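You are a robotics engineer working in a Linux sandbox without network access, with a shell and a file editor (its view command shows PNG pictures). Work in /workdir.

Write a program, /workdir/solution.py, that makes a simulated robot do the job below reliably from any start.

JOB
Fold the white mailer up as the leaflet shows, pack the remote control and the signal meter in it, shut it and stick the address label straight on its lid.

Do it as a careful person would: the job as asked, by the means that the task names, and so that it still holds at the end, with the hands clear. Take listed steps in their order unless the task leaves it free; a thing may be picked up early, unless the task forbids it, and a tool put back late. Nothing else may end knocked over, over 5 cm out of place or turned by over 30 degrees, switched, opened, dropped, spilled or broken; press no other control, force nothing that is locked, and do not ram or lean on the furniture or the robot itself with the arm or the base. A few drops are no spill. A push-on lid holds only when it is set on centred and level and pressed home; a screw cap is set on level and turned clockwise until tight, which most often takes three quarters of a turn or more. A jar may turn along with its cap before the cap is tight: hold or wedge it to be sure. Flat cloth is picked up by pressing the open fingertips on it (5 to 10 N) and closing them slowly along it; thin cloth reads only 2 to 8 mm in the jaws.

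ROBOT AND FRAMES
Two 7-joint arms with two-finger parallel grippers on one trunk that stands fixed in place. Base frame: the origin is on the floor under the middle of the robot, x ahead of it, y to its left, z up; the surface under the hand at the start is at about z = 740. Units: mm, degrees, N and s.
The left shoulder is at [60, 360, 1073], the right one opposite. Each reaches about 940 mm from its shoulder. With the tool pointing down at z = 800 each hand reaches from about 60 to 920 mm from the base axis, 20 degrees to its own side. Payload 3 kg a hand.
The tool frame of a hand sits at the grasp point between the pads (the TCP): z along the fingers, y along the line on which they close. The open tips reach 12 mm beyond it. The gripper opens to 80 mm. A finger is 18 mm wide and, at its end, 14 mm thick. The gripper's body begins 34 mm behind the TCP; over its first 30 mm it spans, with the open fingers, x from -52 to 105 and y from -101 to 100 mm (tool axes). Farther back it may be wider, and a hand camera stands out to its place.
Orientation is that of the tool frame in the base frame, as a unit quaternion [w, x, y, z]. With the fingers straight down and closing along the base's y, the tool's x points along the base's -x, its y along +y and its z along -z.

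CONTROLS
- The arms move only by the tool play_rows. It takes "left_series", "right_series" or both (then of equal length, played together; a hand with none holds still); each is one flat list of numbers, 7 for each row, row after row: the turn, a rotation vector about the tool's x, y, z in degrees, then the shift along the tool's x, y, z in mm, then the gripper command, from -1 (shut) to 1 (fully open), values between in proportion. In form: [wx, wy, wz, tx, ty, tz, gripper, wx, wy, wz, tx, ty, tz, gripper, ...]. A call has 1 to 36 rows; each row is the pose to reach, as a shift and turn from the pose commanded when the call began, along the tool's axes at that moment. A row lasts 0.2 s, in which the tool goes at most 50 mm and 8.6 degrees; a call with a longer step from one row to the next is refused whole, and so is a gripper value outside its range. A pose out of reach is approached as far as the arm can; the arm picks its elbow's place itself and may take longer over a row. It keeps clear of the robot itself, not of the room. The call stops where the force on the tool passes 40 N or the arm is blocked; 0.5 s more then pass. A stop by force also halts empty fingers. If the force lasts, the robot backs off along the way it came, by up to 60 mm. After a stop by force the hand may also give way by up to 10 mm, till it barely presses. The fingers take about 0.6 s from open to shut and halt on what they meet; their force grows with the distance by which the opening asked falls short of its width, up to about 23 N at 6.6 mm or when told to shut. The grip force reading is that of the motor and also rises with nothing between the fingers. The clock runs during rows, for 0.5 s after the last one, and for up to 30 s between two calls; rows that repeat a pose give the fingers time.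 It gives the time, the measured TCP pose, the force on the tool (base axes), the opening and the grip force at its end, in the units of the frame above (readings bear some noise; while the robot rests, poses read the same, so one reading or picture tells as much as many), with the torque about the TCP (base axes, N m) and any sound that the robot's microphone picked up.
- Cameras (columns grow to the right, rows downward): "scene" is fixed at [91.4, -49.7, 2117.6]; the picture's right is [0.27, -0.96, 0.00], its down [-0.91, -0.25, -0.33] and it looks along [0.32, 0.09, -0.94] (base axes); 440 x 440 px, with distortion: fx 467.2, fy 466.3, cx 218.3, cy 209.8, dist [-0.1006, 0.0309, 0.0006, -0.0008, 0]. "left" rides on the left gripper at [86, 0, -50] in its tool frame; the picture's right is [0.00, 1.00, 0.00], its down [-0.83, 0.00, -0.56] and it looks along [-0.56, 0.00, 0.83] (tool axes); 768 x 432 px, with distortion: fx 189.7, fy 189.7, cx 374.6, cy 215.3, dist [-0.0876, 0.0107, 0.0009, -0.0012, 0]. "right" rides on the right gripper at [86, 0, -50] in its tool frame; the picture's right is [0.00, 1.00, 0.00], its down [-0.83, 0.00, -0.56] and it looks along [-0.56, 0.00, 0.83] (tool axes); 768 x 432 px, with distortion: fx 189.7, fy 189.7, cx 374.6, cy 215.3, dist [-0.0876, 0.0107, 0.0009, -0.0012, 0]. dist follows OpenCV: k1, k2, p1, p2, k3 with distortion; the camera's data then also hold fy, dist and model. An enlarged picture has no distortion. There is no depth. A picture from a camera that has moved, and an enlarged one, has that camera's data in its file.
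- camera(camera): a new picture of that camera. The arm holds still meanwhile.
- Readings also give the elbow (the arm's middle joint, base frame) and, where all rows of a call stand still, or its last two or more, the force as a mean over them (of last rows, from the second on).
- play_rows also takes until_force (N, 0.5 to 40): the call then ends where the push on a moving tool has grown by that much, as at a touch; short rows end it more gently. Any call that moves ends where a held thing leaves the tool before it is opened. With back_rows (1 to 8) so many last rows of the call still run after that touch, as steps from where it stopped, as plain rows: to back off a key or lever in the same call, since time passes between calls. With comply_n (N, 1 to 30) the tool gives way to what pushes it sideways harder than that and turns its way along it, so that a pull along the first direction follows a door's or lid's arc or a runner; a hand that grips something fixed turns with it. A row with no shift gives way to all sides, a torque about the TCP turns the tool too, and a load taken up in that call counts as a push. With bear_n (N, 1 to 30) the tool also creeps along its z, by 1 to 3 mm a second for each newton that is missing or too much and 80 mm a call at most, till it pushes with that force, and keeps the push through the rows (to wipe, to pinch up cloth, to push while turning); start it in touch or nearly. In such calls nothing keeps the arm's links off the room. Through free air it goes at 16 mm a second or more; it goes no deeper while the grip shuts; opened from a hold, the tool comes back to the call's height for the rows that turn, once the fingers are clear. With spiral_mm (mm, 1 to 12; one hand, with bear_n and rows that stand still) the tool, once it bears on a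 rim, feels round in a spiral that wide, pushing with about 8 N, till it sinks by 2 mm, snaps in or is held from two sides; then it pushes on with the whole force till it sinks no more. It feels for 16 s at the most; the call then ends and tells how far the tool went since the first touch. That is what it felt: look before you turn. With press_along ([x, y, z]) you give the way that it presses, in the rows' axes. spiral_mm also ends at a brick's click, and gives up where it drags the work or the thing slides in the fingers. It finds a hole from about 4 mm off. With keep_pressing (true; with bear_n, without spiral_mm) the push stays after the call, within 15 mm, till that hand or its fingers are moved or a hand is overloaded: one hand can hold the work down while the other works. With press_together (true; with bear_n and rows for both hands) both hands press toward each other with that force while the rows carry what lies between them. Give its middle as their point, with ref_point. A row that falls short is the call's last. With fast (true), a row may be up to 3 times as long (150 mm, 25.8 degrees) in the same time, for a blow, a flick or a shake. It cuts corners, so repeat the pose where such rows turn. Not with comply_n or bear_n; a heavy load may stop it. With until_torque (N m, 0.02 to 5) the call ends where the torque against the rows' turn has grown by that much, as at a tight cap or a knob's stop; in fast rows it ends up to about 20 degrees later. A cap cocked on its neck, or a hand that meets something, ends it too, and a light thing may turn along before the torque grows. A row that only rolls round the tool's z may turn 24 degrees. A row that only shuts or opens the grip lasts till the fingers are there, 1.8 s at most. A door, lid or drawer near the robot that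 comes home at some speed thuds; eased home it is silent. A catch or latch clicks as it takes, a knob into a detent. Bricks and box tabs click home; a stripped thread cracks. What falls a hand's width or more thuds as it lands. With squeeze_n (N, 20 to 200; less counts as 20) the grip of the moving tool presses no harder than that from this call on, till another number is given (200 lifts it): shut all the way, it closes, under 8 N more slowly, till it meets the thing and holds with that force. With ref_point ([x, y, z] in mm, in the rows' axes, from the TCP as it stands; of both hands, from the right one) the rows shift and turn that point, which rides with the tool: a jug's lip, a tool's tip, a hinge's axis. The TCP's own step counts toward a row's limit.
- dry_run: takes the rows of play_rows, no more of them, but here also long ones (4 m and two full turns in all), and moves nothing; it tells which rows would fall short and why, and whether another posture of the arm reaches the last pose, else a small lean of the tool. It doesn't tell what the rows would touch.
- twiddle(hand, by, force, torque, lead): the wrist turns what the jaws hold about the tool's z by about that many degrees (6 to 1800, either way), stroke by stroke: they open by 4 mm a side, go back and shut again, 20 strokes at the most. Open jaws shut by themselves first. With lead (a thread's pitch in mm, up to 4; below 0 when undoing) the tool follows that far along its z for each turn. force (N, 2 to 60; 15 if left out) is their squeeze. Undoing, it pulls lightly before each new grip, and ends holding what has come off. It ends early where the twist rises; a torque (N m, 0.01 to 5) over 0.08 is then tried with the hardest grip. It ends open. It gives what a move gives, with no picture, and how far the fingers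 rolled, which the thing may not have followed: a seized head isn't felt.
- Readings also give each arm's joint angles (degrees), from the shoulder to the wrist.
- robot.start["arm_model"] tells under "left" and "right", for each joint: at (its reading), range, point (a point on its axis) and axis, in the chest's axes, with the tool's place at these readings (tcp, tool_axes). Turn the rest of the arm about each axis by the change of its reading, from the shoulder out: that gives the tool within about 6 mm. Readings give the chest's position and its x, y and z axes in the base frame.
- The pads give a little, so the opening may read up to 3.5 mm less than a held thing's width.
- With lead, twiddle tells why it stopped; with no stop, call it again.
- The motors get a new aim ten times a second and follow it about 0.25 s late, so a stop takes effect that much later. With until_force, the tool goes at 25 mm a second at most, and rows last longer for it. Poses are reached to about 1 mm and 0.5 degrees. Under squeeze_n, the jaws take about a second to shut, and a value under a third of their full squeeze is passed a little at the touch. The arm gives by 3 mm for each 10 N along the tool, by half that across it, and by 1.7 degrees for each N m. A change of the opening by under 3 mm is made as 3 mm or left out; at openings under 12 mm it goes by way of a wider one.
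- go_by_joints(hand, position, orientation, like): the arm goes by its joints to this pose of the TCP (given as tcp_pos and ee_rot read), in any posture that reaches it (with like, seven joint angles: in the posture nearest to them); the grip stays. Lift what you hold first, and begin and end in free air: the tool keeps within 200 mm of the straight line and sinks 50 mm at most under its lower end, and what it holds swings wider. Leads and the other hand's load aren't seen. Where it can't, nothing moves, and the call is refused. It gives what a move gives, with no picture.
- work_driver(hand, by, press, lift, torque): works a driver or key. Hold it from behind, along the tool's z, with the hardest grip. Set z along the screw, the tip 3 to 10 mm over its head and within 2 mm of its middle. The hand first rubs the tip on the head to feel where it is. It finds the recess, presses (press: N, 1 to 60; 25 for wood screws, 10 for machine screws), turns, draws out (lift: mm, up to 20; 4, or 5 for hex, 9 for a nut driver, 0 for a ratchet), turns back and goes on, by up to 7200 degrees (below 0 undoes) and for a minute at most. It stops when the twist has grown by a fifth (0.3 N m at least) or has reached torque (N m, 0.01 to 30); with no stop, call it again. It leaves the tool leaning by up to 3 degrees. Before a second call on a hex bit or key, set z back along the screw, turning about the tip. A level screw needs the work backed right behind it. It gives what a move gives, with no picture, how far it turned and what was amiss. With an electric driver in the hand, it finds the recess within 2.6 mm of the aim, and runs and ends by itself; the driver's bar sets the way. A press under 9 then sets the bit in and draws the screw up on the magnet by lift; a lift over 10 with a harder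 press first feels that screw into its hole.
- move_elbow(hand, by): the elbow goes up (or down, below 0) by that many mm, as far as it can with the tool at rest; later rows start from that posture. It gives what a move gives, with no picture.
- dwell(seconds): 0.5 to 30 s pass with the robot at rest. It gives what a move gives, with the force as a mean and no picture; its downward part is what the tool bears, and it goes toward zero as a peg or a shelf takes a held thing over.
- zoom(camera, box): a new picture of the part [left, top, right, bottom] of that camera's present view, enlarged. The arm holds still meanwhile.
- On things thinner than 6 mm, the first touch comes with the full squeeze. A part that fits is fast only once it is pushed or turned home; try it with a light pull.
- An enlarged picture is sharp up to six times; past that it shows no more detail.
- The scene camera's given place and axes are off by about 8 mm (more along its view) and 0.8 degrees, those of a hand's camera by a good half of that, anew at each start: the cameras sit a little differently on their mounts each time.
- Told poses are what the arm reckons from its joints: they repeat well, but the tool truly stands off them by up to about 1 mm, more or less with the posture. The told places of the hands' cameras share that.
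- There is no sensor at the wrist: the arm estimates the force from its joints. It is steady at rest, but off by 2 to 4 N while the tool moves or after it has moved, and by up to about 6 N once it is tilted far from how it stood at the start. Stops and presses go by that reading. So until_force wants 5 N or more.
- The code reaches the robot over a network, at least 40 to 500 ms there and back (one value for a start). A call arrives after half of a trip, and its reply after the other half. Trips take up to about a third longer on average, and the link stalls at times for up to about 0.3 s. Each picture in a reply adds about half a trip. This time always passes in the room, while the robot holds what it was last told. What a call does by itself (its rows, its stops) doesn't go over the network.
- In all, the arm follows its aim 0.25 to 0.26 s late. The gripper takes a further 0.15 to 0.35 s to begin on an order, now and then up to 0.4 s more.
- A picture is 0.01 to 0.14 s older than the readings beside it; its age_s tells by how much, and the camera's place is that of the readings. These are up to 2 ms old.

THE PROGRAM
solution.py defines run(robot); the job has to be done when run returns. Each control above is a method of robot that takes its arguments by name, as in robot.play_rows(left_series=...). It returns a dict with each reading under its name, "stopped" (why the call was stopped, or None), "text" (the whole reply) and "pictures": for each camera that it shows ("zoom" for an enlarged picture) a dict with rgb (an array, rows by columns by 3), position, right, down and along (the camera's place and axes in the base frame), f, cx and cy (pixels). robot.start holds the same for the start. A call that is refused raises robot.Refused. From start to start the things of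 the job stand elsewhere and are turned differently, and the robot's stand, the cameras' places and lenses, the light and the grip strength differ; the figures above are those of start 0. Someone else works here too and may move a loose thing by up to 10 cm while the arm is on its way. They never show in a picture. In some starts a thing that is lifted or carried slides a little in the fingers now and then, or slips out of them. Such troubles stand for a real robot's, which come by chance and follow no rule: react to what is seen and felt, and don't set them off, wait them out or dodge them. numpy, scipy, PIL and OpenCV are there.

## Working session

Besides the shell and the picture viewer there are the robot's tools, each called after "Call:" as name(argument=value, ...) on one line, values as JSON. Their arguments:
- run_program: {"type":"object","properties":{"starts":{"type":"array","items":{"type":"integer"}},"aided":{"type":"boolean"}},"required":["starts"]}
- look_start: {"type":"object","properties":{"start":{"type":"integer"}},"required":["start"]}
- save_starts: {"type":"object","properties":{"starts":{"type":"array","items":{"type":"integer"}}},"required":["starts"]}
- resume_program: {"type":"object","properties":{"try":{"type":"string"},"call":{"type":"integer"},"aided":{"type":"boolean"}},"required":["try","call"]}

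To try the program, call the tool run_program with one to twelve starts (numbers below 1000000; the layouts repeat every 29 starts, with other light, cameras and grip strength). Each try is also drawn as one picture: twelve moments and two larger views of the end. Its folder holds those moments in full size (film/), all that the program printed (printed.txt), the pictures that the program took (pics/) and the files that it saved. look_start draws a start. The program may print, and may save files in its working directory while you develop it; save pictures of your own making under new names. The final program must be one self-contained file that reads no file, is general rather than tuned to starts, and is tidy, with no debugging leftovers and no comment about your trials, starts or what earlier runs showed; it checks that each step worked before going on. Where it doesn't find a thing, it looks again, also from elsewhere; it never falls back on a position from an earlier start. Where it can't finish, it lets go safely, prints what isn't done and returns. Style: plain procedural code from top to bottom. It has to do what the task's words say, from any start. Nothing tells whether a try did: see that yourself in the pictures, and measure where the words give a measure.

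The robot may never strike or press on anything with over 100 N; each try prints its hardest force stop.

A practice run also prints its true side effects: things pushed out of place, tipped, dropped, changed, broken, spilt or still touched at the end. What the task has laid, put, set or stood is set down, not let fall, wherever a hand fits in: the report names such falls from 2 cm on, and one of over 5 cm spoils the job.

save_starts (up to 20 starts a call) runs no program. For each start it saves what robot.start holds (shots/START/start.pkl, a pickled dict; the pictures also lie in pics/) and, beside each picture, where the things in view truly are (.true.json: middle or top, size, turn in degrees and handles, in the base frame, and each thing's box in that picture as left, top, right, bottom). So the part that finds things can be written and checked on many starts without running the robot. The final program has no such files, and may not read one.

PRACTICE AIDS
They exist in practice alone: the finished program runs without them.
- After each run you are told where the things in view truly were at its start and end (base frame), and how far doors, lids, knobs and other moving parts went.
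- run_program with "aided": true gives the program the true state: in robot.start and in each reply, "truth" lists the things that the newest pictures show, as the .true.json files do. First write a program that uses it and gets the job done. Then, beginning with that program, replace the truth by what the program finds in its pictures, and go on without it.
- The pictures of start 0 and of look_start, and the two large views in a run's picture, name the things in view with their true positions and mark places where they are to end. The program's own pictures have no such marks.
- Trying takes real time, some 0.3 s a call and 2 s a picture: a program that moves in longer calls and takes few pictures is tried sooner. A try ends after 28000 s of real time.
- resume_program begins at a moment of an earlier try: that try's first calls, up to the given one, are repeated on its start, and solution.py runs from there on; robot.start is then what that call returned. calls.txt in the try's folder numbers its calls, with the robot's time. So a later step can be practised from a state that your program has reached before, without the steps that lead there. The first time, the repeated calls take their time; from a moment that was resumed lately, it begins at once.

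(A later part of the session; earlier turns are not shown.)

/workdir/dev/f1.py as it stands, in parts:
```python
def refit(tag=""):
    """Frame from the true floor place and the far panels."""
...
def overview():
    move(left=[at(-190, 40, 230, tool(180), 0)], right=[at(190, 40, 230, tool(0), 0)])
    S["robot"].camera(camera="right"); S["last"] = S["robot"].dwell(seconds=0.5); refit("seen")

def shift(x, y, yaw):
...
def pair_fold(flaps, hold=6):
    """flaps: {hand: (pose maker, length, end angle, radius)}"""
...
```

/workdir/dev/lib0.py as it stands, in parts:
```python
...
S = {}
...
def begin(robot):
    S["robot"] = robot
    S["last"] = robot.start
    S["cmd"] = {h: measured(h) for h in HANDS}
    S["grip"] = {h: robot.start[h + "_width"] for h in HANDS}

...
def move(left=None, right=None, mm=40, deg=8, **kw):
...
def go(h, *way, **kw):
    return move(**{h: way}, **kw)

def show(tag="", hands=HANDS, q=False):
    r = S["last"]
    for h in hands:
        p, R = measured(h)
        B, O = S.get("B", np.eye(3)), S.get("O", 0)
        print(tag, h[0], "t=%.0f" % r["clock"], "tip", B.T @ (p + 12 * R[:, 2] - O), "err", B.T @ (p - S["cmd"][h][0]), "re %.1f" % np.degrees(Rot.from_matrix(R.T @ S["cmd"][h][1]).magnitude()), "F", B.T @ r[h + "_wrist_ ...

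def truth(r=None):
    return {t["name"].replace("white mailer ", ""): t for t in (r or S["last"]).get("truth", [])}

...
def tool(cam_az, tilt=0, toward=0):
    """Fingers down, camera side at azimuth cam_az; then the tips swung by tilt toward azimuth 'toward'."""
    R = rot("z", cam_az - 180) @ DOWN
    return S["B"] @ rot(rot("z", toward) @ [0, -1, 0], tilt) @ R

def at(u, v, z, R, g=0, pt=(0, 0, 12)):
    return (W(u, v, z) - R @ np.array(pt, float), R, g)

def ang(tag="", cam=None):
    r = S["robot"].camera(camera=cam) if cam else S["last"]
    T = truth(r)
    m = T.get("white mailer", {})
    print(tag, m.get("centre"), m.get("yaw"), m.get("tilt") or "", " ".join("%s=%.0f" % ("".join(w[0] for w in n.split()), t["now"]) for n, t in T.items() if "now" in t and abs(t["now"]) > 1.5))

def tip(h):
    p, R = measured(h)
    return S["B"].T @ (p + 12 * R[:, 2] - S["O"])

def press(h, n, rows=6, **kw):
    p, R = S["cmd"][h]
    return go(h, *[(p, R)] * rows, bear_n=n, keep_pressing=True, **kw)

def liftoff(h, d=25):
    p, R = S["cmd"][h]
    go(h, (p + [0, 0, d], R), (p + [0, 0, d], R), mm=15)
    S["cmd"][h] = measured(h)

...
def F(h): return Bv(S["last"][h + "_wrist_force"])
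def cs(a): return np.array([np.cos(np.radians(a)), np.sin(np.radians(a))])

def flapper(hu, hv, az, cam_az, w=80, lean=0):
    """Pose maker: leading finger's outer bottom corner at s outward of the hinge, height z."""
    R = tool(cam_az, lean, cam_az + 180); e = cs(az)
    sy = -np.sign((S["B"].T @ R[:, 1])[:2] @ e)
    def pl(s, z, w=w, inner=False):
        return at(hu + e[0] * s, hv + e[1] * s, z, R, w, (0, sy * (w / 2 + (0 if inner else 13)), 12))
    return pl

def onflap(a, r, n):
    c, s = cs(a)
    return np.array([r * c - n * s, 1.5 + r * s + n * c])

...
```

```bash
cd /workdir; cat dev/lib0.py; echo ------; cat dev/f1.py; echo -----; cat dev/vis0.py; ls runs | tail -5
```

```text
import numpy as np, cv2, time, pickle
from scipy.spatial.transform import Rotation as Rot
np.set_printoptions(precision=1, suppress=True, linewidth=200)
S = {}
HANDS = ("left", "right")
DOWN = np.array([[-1., 0, 0], [0, 1, 0], [0, 0, -1]])

def rot(axis, deg):
    a = np.array({"x": [1, 0, 0], "y": [0, 1, 0], "z": [0, 0, 1]}[axis] if isinstance(axis, str) else axis, float)
    return Rot.from_rotvec(a / np.linalg.norm(a) * np.radians(deg)).as_matrix()

def measured(h, r=None):
    r = r or S["last"]
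    q = r[h + "_ee_rot"]
    return np.array(r[h + "_tcp_pos"], float), Rot.from_quat([q[1], q[2], q[3], q[0]]).as_matrix()

def begin(robot):
    S["robot"] = robot
    S["last"] = robot.start
    S["cmd"] = {h: measured(h) for h in HANDS}
    S["grip"] = {h: robot.start[h + "_width"] for h in HANDS}

def steps(h, way, mm, deg):
    p, R = S["cmd"][h]; g = S["grip"][h]
    out = []
    for w in way:
        p1, R1 = np.array(w[0], float), w[1]
        g1 = w[2] if len(w) > 2 else g
        rv = Rot.from_matrix(R.T @ R1).as_rotvec()
        n = max(1, int(np.ceil(max(np.linalg.norm(p1 - p) / mm, np.degrees(np.linalg.norm(rv)) / deg))))
        for k in range(1, n + 1):
            out.append((p + (p1 - p) * k / n, R @ Rot.from_rotvec(rv * k / n).as_matrix(), g1))
        p, R, g = p1, R1, g1
    return out

def move(left=None, right=None, mm=40, deg=8, **kw):
    rows = {h: steps(h, w, mm, deg) for h, w in (("left", left), ("right", right)) if w is not None}
    n = max(len(v) for v in rows.values())
    for v in rows.values():
        v += [v[-1]] * (n - len(v))
    for i in range(0, n, 36):
        args = {}
        for h, v in rows.items():
            p0, R0 = S["cmd"][h]
            args[h + "_series"] = [float(x) for p, R, g in v[i:i + 36] for x in
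                                   (*Rot.from_matrix(R0.T @ R).as_rotvec(degrees=True), *(R0.T @ (p - p0)), np.clip(g / 40 - 1, -1, 1))]
        r = S["last"] = S["robot"].play_rows(**args, **kw)
        for h, v in rows.items():
            p, R, g = v[i:i + 36][-1]
            S["cmd"][h] = measured(h) if r["stopped"] or "bear_n" in kw else (p, R)
            S["grip"][h] = g
        extra = {k: v for k, v in r.items() if not k.startswith(("left_", "right_", "chest", "left joints", "right joints")) and k not in ("stopped", "text", "clock", "truth", "pictures")}
        extra = {k: v for k, v in extra.items() if not k.startswith("stop")}
        if extra: print("NOTE", str(extra)[:300])
        if r["stopped"]:
            print("STOPPED:", r["stopped"][:70])
            if "until_force" not in kw: show(); raise SystemExit
            break
        if any(np.linalg.norm(measured(h)[0] - S["cmd"][h][0]) > 12 for h in rows):
            raise SystemExit
    return r

def go(h, *way, **kw):
    return move(**{h: way}, **kw)

def show(tag="", hands=HANDS, q=False):
    r = S["last"]
    for h in hands:
        p, R = measured(h)
        B, O = S.get("B", np.eye(3)), S.get("O", 0)
        print(tag, h[0], "t=%.0f" % r["clock"], "tip", B.T @ (p + 12 * R[:, 2] - O), "err", B.T @ (p - S["cmd"][h][0]), "re %.1f" % np.degrees(Rot.from_matrix(R.T @ S["cmd"][h][1]).magnitude()), "F", B.T @ r[h + "_wrist_force"], "w", r[h + "_width"], np.round(r[h + "_joint angles"]).astype(int) if q else "")

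def truth(r=None):
    return {t["name"].replace("white mailer ", ""): t for t in (r or S["last"]).get("truth", [])}

def angles(r=None):
    return {n: t["now"] for n, t in truth(r).items() if "now" in t}

def frame_from_truth(r=None):
    T = truth(r); m = T["white mailer"]
    c = np.array(m["centre"], float); yaw = m["yaw"]
    for n, ref in (("right inner wall", 0), ("left inner wall", 180), ("tuck flap", 90)):
        if n in T and abs(T[n]["now"]) < 1 and abs(T[n]["centre"][2] - 741) < 2:
            d = np.array(T[n]["centre"]) - c
            yaw = np.degrees(np.arctan2(d[1], d[0])) - ref
            break
    S["O"] = np.array([c[0], c[1], 740.]); S["B"] = rot("z", yaw)
    print("frame", c, yaw)

def W(u, v, z):
    return S["O"] + S["B"] @ np.array([u, v, z], float)

def tool(cam_az, tilt=0, toward=0):
    """Fingers down, camera side at azimuth cam_az; then the tips swung by tilt toward azimuth 'toward'."""
    R = rot("z", cam_az - 180) @ DOWN
    return S["B"] @ rot(rot("z", toward) @ [0, -1, 0], tilt) @ R

def at(u, v, z, R, g=0, pt=(0, 0, 12)):
    return (W(u, v, z) - R @ np.array(pt, float), R, g)

def ang(tag="", cam=None):
    r = S["robot"].camera(camera=cam) if cam else S["last"]
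    T = truth(r)
    m = T.get("white mailer", {})
    print(tag, m.get("centre"), m.get("yaw"), m.get("tilt") or "", " ".join("%s=%.0f" % ("".join(w[0] for w in n.split()), t["now"]) for n, t in T.items() if "now" in t and abs(t["now"]) > 1.5))

def tip(h):
    p, R = measured(h)
    return S["B"].T @ (p + 12 * R[:, 2] - S["O"])

def press(h, n, rows=6, **kw):
    p, R = S["cmd"][h]
    return go(h, *[(p, R)] * rows, bear_n=n, keep_pressing=True, **kw)

def liftoff(h, d=25):
    p, R = S["cmd"][h]
    go(h, (p + [0, 0, d], R), (p + [0, 0, d], R), mm=15)
    S["cmd"][h] = measured(h)

def Bv(v): return S["B"].T @ np.array(v)
def F(h): return Bv(S["last"][h + "_wrist_force"])
def cs(a): return np.array([np.cos(np.radians(a)), np.sin(np.radians(a))])

def flapper(hu, hv, az, cam_az, w=80, lean=0):
    """Pose maker: leading finger's outer bottom corner at s outward of the hinge, height z."""
    R = tool(cam_az, lean, cam_az + 180); e = cs(az)
    sy = -np.sign((S["B"].T @ R[:, 1])[:2] @ e)
    def pl(s, z, w=w, inner=False):
        return at(hu + e[0] * s, hv + e[1] * s, z, R, w, (0, sy * (w / 2 + (0 if inner else 13)), 12))
    return pl

def onflap(a, r, n):
    c, s = cs(a)
    return np.array([r * c - n * s, 1.5 + r * s + n * c])

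def lift(h, pl, L, top=55, ov=5):
    go(h, pl(L + 14, 12)); go(h, pl(L + 10, 0.8), mm=4)
    go(h, pl(L - ov, 0.6), mm=4); print("lift F", F(h))
    go(h, *[pl(*onflap(a, L - ov, -0.9)) for a in range(0, top + 1, 5)], mm=4); print("lift F", F(h)); ang("lifted")
    go(h, pl(*onflap(top, L + 8, -0.9)), pl(L + 15, L * 0.8), mm=8); ang("rest")

def sweep_pt(a, L, d=12, ov=3):
    if a <= 90: return onflap(a, L - ov, -1.5) - [0, d]
    return onflap(a, L - d - ov, -1.5)
------

def refit(tag=""):
    """Frame from the true floor place and the far panels."""
    T = truth(); m = T["white mailer"]; c = np.array(m["centre"], float)
    pts = [(np.array(T[n]["centre"][:2]), np.array(q)) for n, q in (("left inner wall", (-190, 0)), ("right inner wall", (190, 0)), ("left wall top", (-158.3, 0)), ("right wall top", (158.3, 0)), ("left outer wall", (-125.3, 0)), ("right outer wall", (125.3, 0)))
           if n in T and T[n]["centre"][2] < 744]
    yaw = m["yaw"]
    if pts:
        pts.append((c[:2], np.zeros(2)))
        A = np.array([p for p, q in pts]); Q = np.array([q for p, q in pts], float)
        d = ((A - A.mean(0)) * (Q - Q.mean(0))[:, :1]).sum(0); yaw = np.degrees(np.arctan2(d[1], d[0]))
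        c[:2] = A.mean(0) - cs(yaw) * Q[:, 0].mean()
    S["O"] = np.array([c[0], c[1], 740.]); S["B"] = rot("z", yaw); S["yaw"] = yaw
    ang(tag)

def setframe(x, y, yaw):
    S["O"] = np.array([x, y, 740.]); S["B"] = rot("z", yaw); S["yaw"] = yaw

def overview():
    move(left=[at(-190, 40, 230, tool(180), 0)], right=[at(190, 40, 230, tool(0), 0)])
    S["robot"].camera(camera="right"); S["last"] = S["robot"].dwell(seconds=0.5); refit("seen")

def shift(x, y, yaw):
    def both(d, z): return dict(left=[at(-149.2 - d, 66.8 + d, z, tool(180), 0)], right=[at(149.2 + d, -66.8 - d, z, tool(0), 0)])
    move(**both(8, 60)); move(**both(8, 6)); move(**both(8, 0.8), mm=4); move(**both(0, 0.8), mm=4)
    a = np.array([*S["O"][:2], S["yaw"]]); b = np.array([x, y, yaw]); L, R = [], []
    for t in np.linspace(0, 1, 9)[1:]:
        setframe(*(a + (b - a) * t)); w = both(0, 0.8); L += w["left"]; R += w["right"]
    move(left=L, right=R, mm=15, deg=4)
    move(**both(5, 0.8), mm=4); move(**both(5, 40)); refit("shifted")

def pair_fold(flaps, hold=6):
    """flaps: {hand: (pose maker, length, end angle, radius)}"""
    def both(f, **kw): return move(**{h: f(*v) for h, v in flaps.items()}, **kw)
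    both(lambda pl, L, top, r: [pl(L + 9, 70, 0), pl(L + 9, 8, 0)])
    both(lambda pl, L, top, r: [pl(L + 8, 0.7, 0), pl(L + 2, 0.7, 0), pl(L - 1, 0.7, 0), pl(L - 3.5, 0.7, 0)], mm=7); print("F", F("left"), F("right"))
    both(lambda pl, L, top, r: [pl(*onflap(a, L - 3.5, -0.8), 0) for a in range(0, 46, 5)], mm=9); print("F", F("left"), F("right")); ang("lifted")
    both(lambda pl, L, top, r: [pl(*onflap(45, L + 6, -0.8), 0), pl(L + 8, 0.6 * L, 0), pl(L + 8, 3, 0)], mm=12); ang("rest")
    def path(pl, L, top, r):
        out = []
        for k in np.linspace(0, 1, 29):
            a = 15 + 75 * min(1, k / 0.6) + (top - 90) * max(0, (k - 0.6) / 0.4)
            if a <= 90: p = onflap(a, L - 2, -1.5) - [0, min(L - 2 - r, 10 + (L - 12 - r) * max(0, a - 45) / 45)]
            else: p = onflap(a, r, -1.5)
            out.append(pl(*p, float(np.clip((a - 40) * 1.2, 0, 80))))
        return out
    both(path, mm=12); S["last"] = S["robot"].dwell(seconds=hold); print("F", F("left"), F("right")); ang("held")
    both(lambda *v: path(*v)[::-1][:12:2] + [v[0](20, v[3], 80), v[0](20, 90, 80)], mm=20); refit("rest")

def pinch_pose(hv, hz, a, r, cam, u, w):
    """Hand astride a panel that leaves the line (hv, hz) at the angle a from +v."""
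    c, s = cs(a)
    return at(u, hv + r * c, hz + r * s, tool(cam, 90 - a, -90), w)

def zfold():
    def far(th, be, ga, w=0, r=18):
        p = np.array([51.5, 1.5]) + 59 * cs(th) + 99.6 * cs(th + be)
        return pinch_pose(*p, th + be + ga, r, 0, 22, w)
    def near(a, w=0, r=22, dz=0): return pinch_pose(-51.5, 1.5 + dz, 180 - a, r, 180, -22, w)
    move(left=[near(80, 40, 90), near(80, 40)], right=[far(0, 0, 72, 40, 90), far(0, 0, 72, 40)])
    move(left=[near(80)] * 4, right=[far(0, 0, 72)] * 4); show("pinched"); ang()
    move(left=[near(72, dz=-1.5)], right=[far(a, 0, 72 - 0.6 * a) for a in range(0, 61, 5)], mm=15); print(F("left"), F("right")); ang("up")
    for way in ([(50, -5, 40), (40, -12, 45), (32, -22, 55), (40, -40, 65)], [(60, -60, 65), (90, -75, 55)], [(115, -85, 48), (140, -90, 38)]):
        go("right", *[far(*w) for w in way], mm=10); print(F("left"), F("right")); ang(way[-1])
    S["last"] = S["robot"].dwell(seconds=6); ang("held")
    move(left=[near(72, dz=-1.5), near(84)], right=[far(115, -70, 45), far(84, -50, 60)], mm=12); print(F("left"), F("right")); ang("back")
    move(left=[near(84, 30)] * 3 + [near(84, 30, 90)], right=[far(84, -50, 60, 30)] * 3 + [far(84, -50, 60, 30, 80)]); refit("free")

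def run(robot):
    begin(robot); refit(); overview()
    shift(335, -20, -90)
    move(left=[at(-180, 170, 90, tool(-90), 0)], right=[at(180, 170, 90, tool(-90), 0)])
    pair_fold({"left": (flapper(-84.5, 170, 180, -90), 48.5, 152, 27), "right": (flapper(84.5, 170, 0, -90), 48.5, 152, 27)})
    move(left=[at(-180, 100, 130, tool(180), 0), at(-20, -130, 100, tool(180), 0)], right=[at(180, 170, 130, tool(0), 0), at(20, 270, 100, tool(0), 0)])
    pair_fold({"left": (flapper(-22, -51.5, -90, 180), 59, 152, 44), "right": (flapper(-22, 210.1, 90, 0), 52.4, 115, 38)})
    zfold()
-----
import numpy as np, cv2, json, pickle, glob
def project(pic, P):
    d = np.asarray(P, float) - pic["position"]
    z = d @ np.asarray(pic["along"])
    zz = np.where(z > 1, z, 1.)
    x, y = d @ np.asarray(pic["right"]) / zz, d @ np.asarray(pic["down"]) / zz
    ok = (z > 1)
    if "dist" in pic:
        k1, k2, p1, p2, k3 = pic["dist"]
        r2 = x * x + y * y
        ok &= r2 < 9
        s = 1 + r2 * (k1 + r2 * (k2 + r2 * k3))
        x, y = x * s + 2 * p1 * x * y + p2 * (r2 + 2 * x * x), y * s + p1 * (r2 + 2 * y * y) + 2 * p2 * x * y
    u, v = pic["cx"] + pic["f"] * x, pic["cy"] + pic.get("fy", pic["f"]) * y
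    return np.stack([np.where(ok, u, -1e4), np.where(ok, v, -1e4)], -1)
def warp(pic, P):
    uv = project(pic, P).astype(np.float32)
    return cv2.remap(pic["rgb"], uv[..., 0], uv[..., 1], cv2.INTER_LINEAR)
def loadpic(path):
    p = json.load(open(path.replace(".png", ".json")))
    p = {k: (np.array(v) if isinstance(v, list) else v) for k, v in p.items()}
    p["rgb"] = cv2.imread(path)[..., ::-1].copy()
    return p
def start_truth(s):
    T = {}
    for f in glob.glob(f'/workdir/shots/{s}/pics/*.true.json'):
        for t in json.load(open(f))['things']: T[t['name']] = t
    return T
024_start2
025_start2
026_start2
027_start2
028_start1
```

View /workdir/start0/pics/000_scene.png

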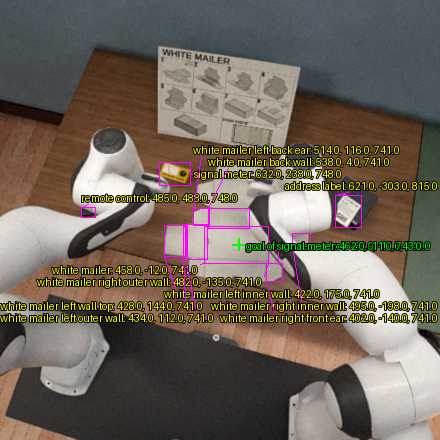

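```bash
cd /workdir; cat runs/028_start1/calls.txt | cut -c1-110 | head -30; cat > dev/f2.py <<'EOF'

def hold(h, u, v, R, w=80, n=30, z=3):
    go(h, at(u, v, z + 12, R, w)); go(h, at(u, v, z - 1, R, w), mm=5); press(h, n)

def fold(h, pl, L, top, r, az, hold_s=6, ov=4.5):
    out = S["B"] @ np.r_[cs(az), 0]
    push = lambda: np.dot(S["last"][h + "_wrist_force"], out)
    go(h, pl(L + 9, 70, 0), pl(L + 9, 8, 0)); go(h, pl(L + 8, 0.7, 0), pl(L + 4, 0.7, 0), mm=7); f0 = push()
    go(h, pl(L - ov, 0.7, 0), mm=3); print("push %.1f %.1f" % (f0, push()))
    go(h, *[pl(*onflap(a, L - ov, -0.8), 0) for a in range(0, 51, 5)], mm=9); print("F", F(h)); ang("lifted")
    go(h, pl(*onflap(50, L + 6, -0.8), 0), pl(L + 8, 0.6 * L, 0), pl(L + 8, 2, 0), mm=12); ang("rest")
    path = []
    for k in np.linspace(0, 1, 29):
        a = 11 + 79 * min(1, k / 0.6) + (top - 90) * max(0, (k - 0.6) / 0.4)
        if a <= 90: p = onflap(a, L - 3, -1.5) - [0, min(L - 3 - r, 8 + (L - 11 - r) * max(0, a - 45) / 45)]
        else: p = onflap(a, r, -1.5)
        path.append(pl(*p, float(np.clip((a - 40) * 1.2, 0, 80))))
    go(h, *path, mm=12); S["last"] = S["robot"].dwell(seconds=hold_s); print("F", F(h)); ang("held")
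    go(h, *path[::-1][:12:2], pl(28, r, 80), pl(28, 90, 80), mm=20); ang("rest")

def run(robot):
    begin(robot); refit(); overview()
    shift(335, -20, -90)
    move(left=[at(-180, 40, 110, tool(180), 0), at(-22, -130, 100, tool(180), 0)], right=[at(150, 40, 110, tool(45), 80), at(-22, 150, 60, tool(90), 80)])
    hold("right", -22, 150, tool(90))
    fold("left", flapper(-22, -51.5, -90, 180), 59, 152, 44, -90)
    liftoff("right", 60)
    move(left=[at(-60, -60, 120, tool(180), 80), at(0, 60, 100, tool(270), 80)], right=[at(40, 230, 120, tool(45), 0), at(0, 270, 100, tool(0), 0)])
    refit("")
    hold("left", 0, 70, tool(270))
    fold("right", flapper(0, 210.1, 90, 0), 52.4, 115, 38, 90)
    liftoff("left", 80); refit("")
    move(left=[at(-180, 170, 110, tool(-90), 0)], right=[at(180, 170, 110, tool(-90), 0)])
    pair_fold({"left": (flapper(-84.5, 170, 180, -90), 48.5, 152, 27), "right": (flapper(84.5, 170, 0, -90), 48.5, 152, 27)})
    move(left=[at(-180, 100, 130, tool(180), 0), at(-20, -70, 120, tool(180), 0)], right=[at(180, 170, 130, tool(0), 0), at(20, 240, 120, tool(0), 0)])
EOF
python - <<'EOF'
s=open('/workdir/dev/f1.py').read()
open('/workdir/dev/f1b.py','w').write(s[:s.index('def run(robot)')])
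EOF
cat dev/lib0.py dev/f1b.py dev/f2.py > solution.py
```

```text
1 3.0 s play_rows
2 3.0 s camera
3 4.1 s dwell
4 6.6 s play_rows
5 8.5 s play_rows
6 9.5 s play_rows
7 10.6 s play_rows
8 12.8 s play_rows
9 13.8 s play_rows
10 14.7 s play_rows
11 17.7 s play_rows
12 19.0 s play_rows
13 20.6 s play_rows
14 23.1 s play_rows
15 24.9 s play_rows
16 31.6 s play_rows
17 38.2 s dwell
18 41.1 s play_rows
19 45.8 s play_rows
20 47.3 s play_rows
21 48.9 s play_rows
22 51.5 s play_rows
23 53.2 s play_rows
24 59.6 s play_rows
25 66.2 s dwell
26 68.9 s play_rows
27 70.4 s play_rows
```

Call:
run_program(starts=[1], aided=true)

```text
start 1: the program ran to its end; ended at 37 s after 20 calls; force stops 0; side effects: mailer lid is still touched; picture: runs/029_start1/film.png
truly, at the start (base frame, mm): white mailer middle [376.0, -50.0, 741.0], turned -88.0 degrees; remote control middle [443.0, 286.0, 748.0], turned -112.0 degrees; white mailer inside top [380.0, -50.0, 743.0], turned -88.0 degrees; signal meter middle [667.0, 296.0, 748.0], turned -174.0 degrees; address label middle [560.0, -399.0, 815.0], turned -82.0 degrees; label feeder middle [601.0, -393.0, 777.0], turned -82.0 degrees; white mailer right lid wing middle [540.0, -151.0, 741.0], turned to 0.0 degrees (shut 90.0, open 0.0); white mailer right back ear middle [459.0, -162.0, 741.0], turned to 0.0 degrees (shut 90.0, open 0.0); leaflet middle [790.0, -65.0, 873.0], turned -85.0 degrees; white mailer right inner wall middle [381.0, -240.0, 741.0], turned to -0.0 degrees (shut 90.0, open 0.0); white mailer right wall top middle [380.0, -208.0, 741.0], turned to -0.0 degrees (shut 90.0, open 0.0); white mailer left lid wing middle [534.0, 61.0, 741.0], turned to 0.0 degrees (shut 90.0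, open 0.0); white mailer right outer wall middle [380.0, -175.0, 741.0], turned to -0.0 degrees (shut 90.0, open 0.0); white mailer tuck flap middle [612.0, -43.0, 741.0], turned to -0.0 degrees (shut 90.0, open 0.0); white mailer lid middle [537.0, -45.0, 741.0], turned to -0.0 degrees (shut 90.0, open 0.0); white mailer left back ear middle [453.0, 67.0, 741.0], turned to 0.0 degrees (shut 90.0, open 0.0)
truly, at the end (base frame, mm): white mailer middle [342.0, -20.0, 742.0], turned -89.0 degrees; remote control middle [443.0, 286.0, 748.0], turned -112.0 degrees; white mailer inside top [346.0, -20.0, 743.0], turned -89.0 degrees; signal meter middle [667.0, 296.0, 748.0], turned -174.0 degrees; address label middle [560.0, -399.0, 815.0], turned -82.0 degrees; white mailer lid middle [503.0, -18.0, 741.0], turned to 0.0 degrees (shut 90.0, open 0.0); white mailer front wall middle [263.0, -20.0, 749.0], turned to 13.8 degrees (shut 90.0, open 0.0); white mailer back wall middle [424.0, -19.0, 741.0], turned to 0.1 degrees (shut 90.0, open 0.0); white mailer left lid wing middle [502.0, 88.0, 742.0], turned to 0.2 degrees (shut 90.0, open 0.0); white mailer tuck flap middle [579.0, -17.0, 741.0], turned to 0.0 degrees (shut 90.0, open 0.0); white mailer left back ear middle [421.0, 96.0, 742.0], turned to 0.1 degrees (shut 90.0, open 0.0); white mailer right lid wing middle [504.0, -124.0, 742.0], turned to 0.1 degrees (shut 90.0, open 0.0); white mailer right back ear middle [423.0, -134.0, 742.0], turned to 0.0 degrees (shut 90.0, open 0.0); white mailer left outer wall middle [341.0, 106.0, 742.0], turned to 0.0 degrees (shut 90.0, open 0.0); white mailer left wall top middle [341.0, 139.0, 742.0], turned to -0.0 degrees (shut 90.0, open 0.0); white mailer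 right outer wall middle [344.0, -145.0, 742.0], turned to 0.0 degrees (shut 90.0, open 0.0)
truly, parts that move: white mailer right lid wing turns from 90 (shut) to 0 (open) degrees: 0 at the start, 0 to 0.1 on the way, 0.1 at the end; white mailer right back ear turns from 90 (shut) to 0 (open) degrees: 0 at the start, 0 to 0 on the way, 0 at the end; white mailer right inner wall turns from 90 (shut) to 0 (open) degrees: -0 at the start, -0 to -0 on the way, 0 at the end; white mailer right wall top turns from 90 (shut) to 0 (open) degrees: -0 at the start, -0 to -0 on the way, 0 at the end; white mailer left lid wing turns from 90 (shut) to 0 (open) degrees: 0 at the start, 0 to 0.2 on the way, 0.2 at the end; white mailer right outer wall turns from 90 (shut) to 0 (open) degrees: -0 at the start, -0 to -0 on the way, 0 at the end; white mailer tuck flap turns from 90 (shut) to 0 (open) degrees: -0 at the start, -0 to -0 on the way, 0 at the end; white mailer lid turns from 90 (shut) to 0 (open) degrees: -0 at the start, -0 to 0.2 on the way, 0 at the end
 [376.0, -50.0, 741.0] -88.0  
seen [376.0, -50.0, 741.0] -88.0  
shifted [337.0, -20.0, 742.0] -90.0  
push -0.7 6.2
F [ -0.2 -11.9   4.1]
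lifted [343.0, -20.0, 745.0] -89.0 4 fw=33 bw=4
rest [343.0, -20.0, 742.0] -89.0  fw=14
NOTE {'left hand out of reach, approached as far as the arm can': 'row 22 (row 22: the arm would meet the other arm; short by 6.0 mm and 0.0 degrees)'}
```

View /workdir/runs/029_start1/film.png

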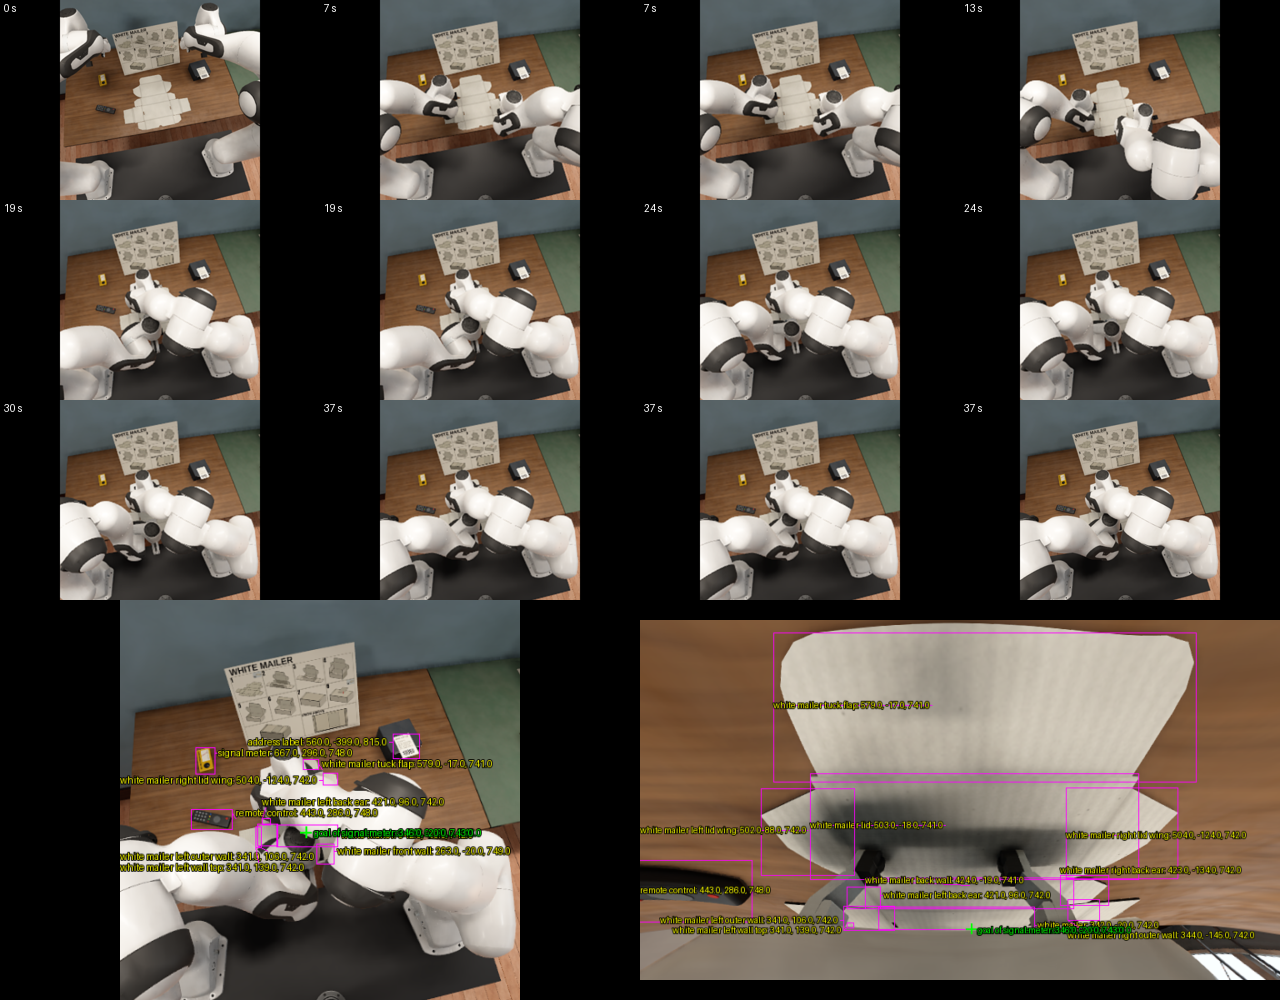

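```bash
cd /workdir; cat runs/029_start1/calls.txt | tr '\n' ';'; cat > dev/t.py <<'EOF'

def run(robot):
    begin(robot); refit(); show("", q=True)
    h = "left"; pl = flapper(-22, -51.5, -90, 180); L = 59
    hold("right", -22, 150, tool(90)); show("hold", ["right"])
    go(h, pl(L + 9, 70, 0), pl(L + 9, 8, 0)); go(h, pl(L + 8, 0.7, 0), pl(L + 4, 0.7, 0), mm=7); print(F("left"), F("right"))
    for ov in (0, 2, 4, 6, 8):
        go(h, *[pl(L - ov, 0.7, 0)] * 3, mm=3); print(ov, F("left"), F("right"), tip("left"), tip("right"), truth()["lid"]["centre"])
    for a in (5, 10, 20, 30, 40, 50):
        go(h, *[pl(*onflap(a - k, L - 8, -0.8), 0) for k in (5, 0, 0)], mm=9); print(a, F("left"), F("right"), tip("right")); ang()
EOF
python - <<'EOF'
s=open('/workdir/dev/f2.py').read()
open('/workdir/dev/f2b.py','w').write(s[:s.index('def run(robot)')])
EOF
cat dev/lib0.py dev/f1b.py dev/f2b.py dev/t.py > solution.py
```

```text
1 3.0 s play_rows;2 3.0 s camera;3 4.2 s dwell;4 6.7 s play_rows;5 8.6 s play_rows;6 9.6 s play_rows;7 10.8 s play_rows;8 12.9 s play_rows;9 13.9 s play_rows;10 14.8 s play_rows;11 17.9 s play_rows;12 18.8 s play_rows;13 20.0 s play_rows;14 21.8 s play_rows;15 22.9 s play_rows;16 24.1 s play_rows;17 25.3 s play_rows;18 28.0 s play_rows;19 30.0 s play_rows;20 36.5 s play_rows;
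```

Call:
resume_program(try="029_start1", call=11, aided=true)

```text
start 1: the program ran to its end; ended at 37 s after 16 calls; force stops 0; side effects: mailer front is still touched; mailer lid is still touched; picture: runs/030_start1/film.png
truly, at the start (base frame, mm): white mailer middle [376.0, -50.0, 741.0], turned -88.0 degrees; remote control middle [443.0, 286.0, 748.0], turned -112.0 degrees; white mailer inside top [380.0, -50.0, 743.0], turned -88.0 degrees; signal meter middle [667.0, 296.0, 748.0], turned -174.0 degrees; address label middle [560.0, -399.0, 815.0], turned -82.0 degrees; label feeder middle [601.0, -393.0, 777.0], turned -82.0 degrees; white mailer right lid wing middle [540.0, -151.0, 741.0], turned to 0.0 degrees (shut 90.0, open 0.0); white mailer right back ear middle [459.0, -162.0, 741.0], turned to 0.0 degrees (shut 90.0, open 0.0); leaflet middle [790.0, -65.0, 873.0], turned -85.0 degrees; white mailer right inner wall middle [381.0, -240.0, 741.0], turned to -0.0 degrees (shut 90.0, open 0.0); white mailer right wall top middle [380.0, -208.0, 741.0], turned to -0.0 degrees (shut 90.0, open 0.0); white mailer left lid wing middle [534.0, 61.0, 741.0], turned to 0.0 degrees (shut 90.0, open 0.0); white mailer right outer wall middle [380.0, -175.0, 741.0], turned to -0.0 degrees (shut 90.0, open 0.0); white mailer tuck flap middle [612.0, -43.0, 741.0], turned to -0.0 degrees (shut 90.0, open 0.0); white mailer lid middle [537.0, -45.0, 741.0], turned to -0.0 degrees (shut 90.0, open 0.0); white mailer left back ear middle [453.0, 67.0, 741.0], turned to 0.0 degrees (shut 90.0, open 0.0)
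truly, at the end (base frame, mm): white mailer middle [344.0, -19.0, 741.0], turned -90.0 degrees; remote control middle [443.0, 286.0, 748.0], turned -112.0 degrees; white mailer inside top [348.0, -19.0, 743.0], turned -90.0 degrees; signal meter middle [667.0, 296.0, 748.0], turned -174.0 degrees; address label middle [560.0, -399.0, 815.0], turned -82.0 degrees; white mailer lid middle [504.0, -18.0, 741.0], turned to 0.0 degrees (shut 90.0, open 0.0); white mailer front wall middle [270.0, -20.0, 761.0], turned to 41.7 degrees (shut 90.0, open 0.0); white mailer back wall middle [425.0, -18.0, 741.0], turned to -0.0 degrees (shut 90.0, open 0.0); white mailer left lid wing middle [503.0, 88.0, 742.0], turned to 0.2 degrees (shut 90.0, open 0.0); white mailer tuck flap middle [580.0, -17.0, 741.0], turned to 0.0 degrees (shut 90.0, open 0.0); white mailer left back ear middle [422.0, 97.0, 742.0], turned to 0.1 degrees (shut 90.0, open 0.0); white mailer right lid wing middle [505.0, -123.0, 742.0], turned to 0.1 degrees (shut 90.0, open 0.0); white mailer right back ear middle [424.0, -133.0, 742.0], turned to 0.0 degrees (shut 90.0, open 0.0); white mailer left outer wall middle [342.0, 107.0, 742.0], turned to 0.0 degrees (shut 90.0, open 0.0); white mailer left wall top middle [342.0, 139.0, 742.0], turned to 0.0 degrees (shut 90.0, open 0.0); white mailer right outer wall middle [345.0, -144.0, 742.0], turned to 0.0 degrees (shut 90.0, open 0.0)
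truly, parts that move: white mailer right lid wing turns from 90 (shut) to 0 (open) degrees: 0 at the start, 0 to 0.1 on the way, 0.1 at the end; white mailer right back ear turns from 90 (shut) to 0 (open) degrees: 0 at the start, 0 to 0 on the way, 0 at the end; white mailer right inner wall turns from 90 (shut) to 0 (open) degrees: -0 at the start, -0 to -0 on the way, 0 at the end; white mailer right wall top turns from 90 (shut) to 0 (open) degrees: -0 at the start, -0 to -0 on the way, 0 at the end; white mailer left lid wing turns from 90 (shut) to 0 (open) degrees: 0 at the start, 0 to 0.2 on the way, 0.2 at the end; white mailer right outer wall turns from 90 (shut) to 0 (open) degrees: -0 at the start, -0 to -0 on the way, 0 at the end; white mailer tuck flap turns from 90 (shut) to 0 (open) degrees: -0 at the start, -0 to -0 on the way, 0 at the end; white mailer lid turns from 90 (shut) to 0 (open) degrees: -0 at the start, -0 to 1.8 on the way, 0 at the end
 [337.0, -20.0, 742.0] -90.0  
 l t=18 tip [ -21.4 -130.8  100.7] err [0. 0. 0.] re 0.0 F [0.3 0.2 1.4] w 0.0 [ 34   1  34 158  -1  21 -21]
 r t=18 tip [-21.4 150.5  60.4] err [0. 0. 0.] re 0.0 F [-0.  -0.9  0.2] w 80.0 [ -98  -36  140  122   40   36 -167]
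hold r t=22 tip [-22.5 150.6   3. ] err [0. 0. 0.] re 0.0 F [ 5.8 -8.1 30.4] w 80.0 
[-0.3 -0.2  1.7] [ 5.2 -7.5 29.6]
0 [ 0.1 -1.2  1.6] [ 5.6 -8.  30.3] [ -22.1 -123.3    0.8] [-22.5 150.6   3. ] [498.0, -19.0, 741.0]
2 [-1.4 -4.8  2.3] [ 6.1 -5.1 28.8] [ -22.6 -123.1    0.5] [-22.8 150.9   3. ] [498.0, -19.0, 741.0]
4 [-2.4 -7.7  2.7] [ 6.6 -4.5 29.6] [ -22.9 -121.8    0.4] [-23.1 151.7   3. ] [499.0, -18.0, 741.0]
6 [ -2.  -11.2   3.1] [ 3.3 -2.8 28.5] [ -22.9 -120.8    0.3] [-23.5 152.8   2.9] [500.0, -18.0, 741.0]
8 [  0.1 -13.    2.8] [ 4.  -2.  30.5] [ -23.  -119.8    0.4] [-23.7 153.8   2.9] [501.0, -18.0, 741.0]
5 [ -0.6 -11.1   1.2] [ 3.8 -1.4 30.5] [-23.8 154.1   2.9]
 [341.0, -19.0, 743.0] -89.0 1 
10 [ -0.5 -11.7   2.1] [ 3.6 -1.2 30.6] [-23.8 154.3   2.9]
 [341.0, -19.0, 745.0] -89.0 2 
20 [  0.8 -13.5   2. ] [ 3.8 -1.  30.3] [-23.8 154.3   2.9]
 [341.0, -19.0, 748.0] -89.0 5 l=2 bw=3
30 [ -1.4 -18.2   3.2] [ 3.3 -0.2 30. ] [-23.8 154.4   3.1]
 [342.0, -19.0, 750.0] -89.0 7 l=2 fw=2 bw=5
40 [ -1.  -23.1   4.1] [ 1.6  3.3 28.8] [-23.8 155.8   2.8]
 [343.0, -19.0, 749.0] -89.0 8 fw=10 bw=8
50 [ -1.3 -11.5   6.2] [ 0.4  5.7 28.4] [-24.  156.7   2.9]
 [344.0, -19.0, 741.0] -90.0  fw=42
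```

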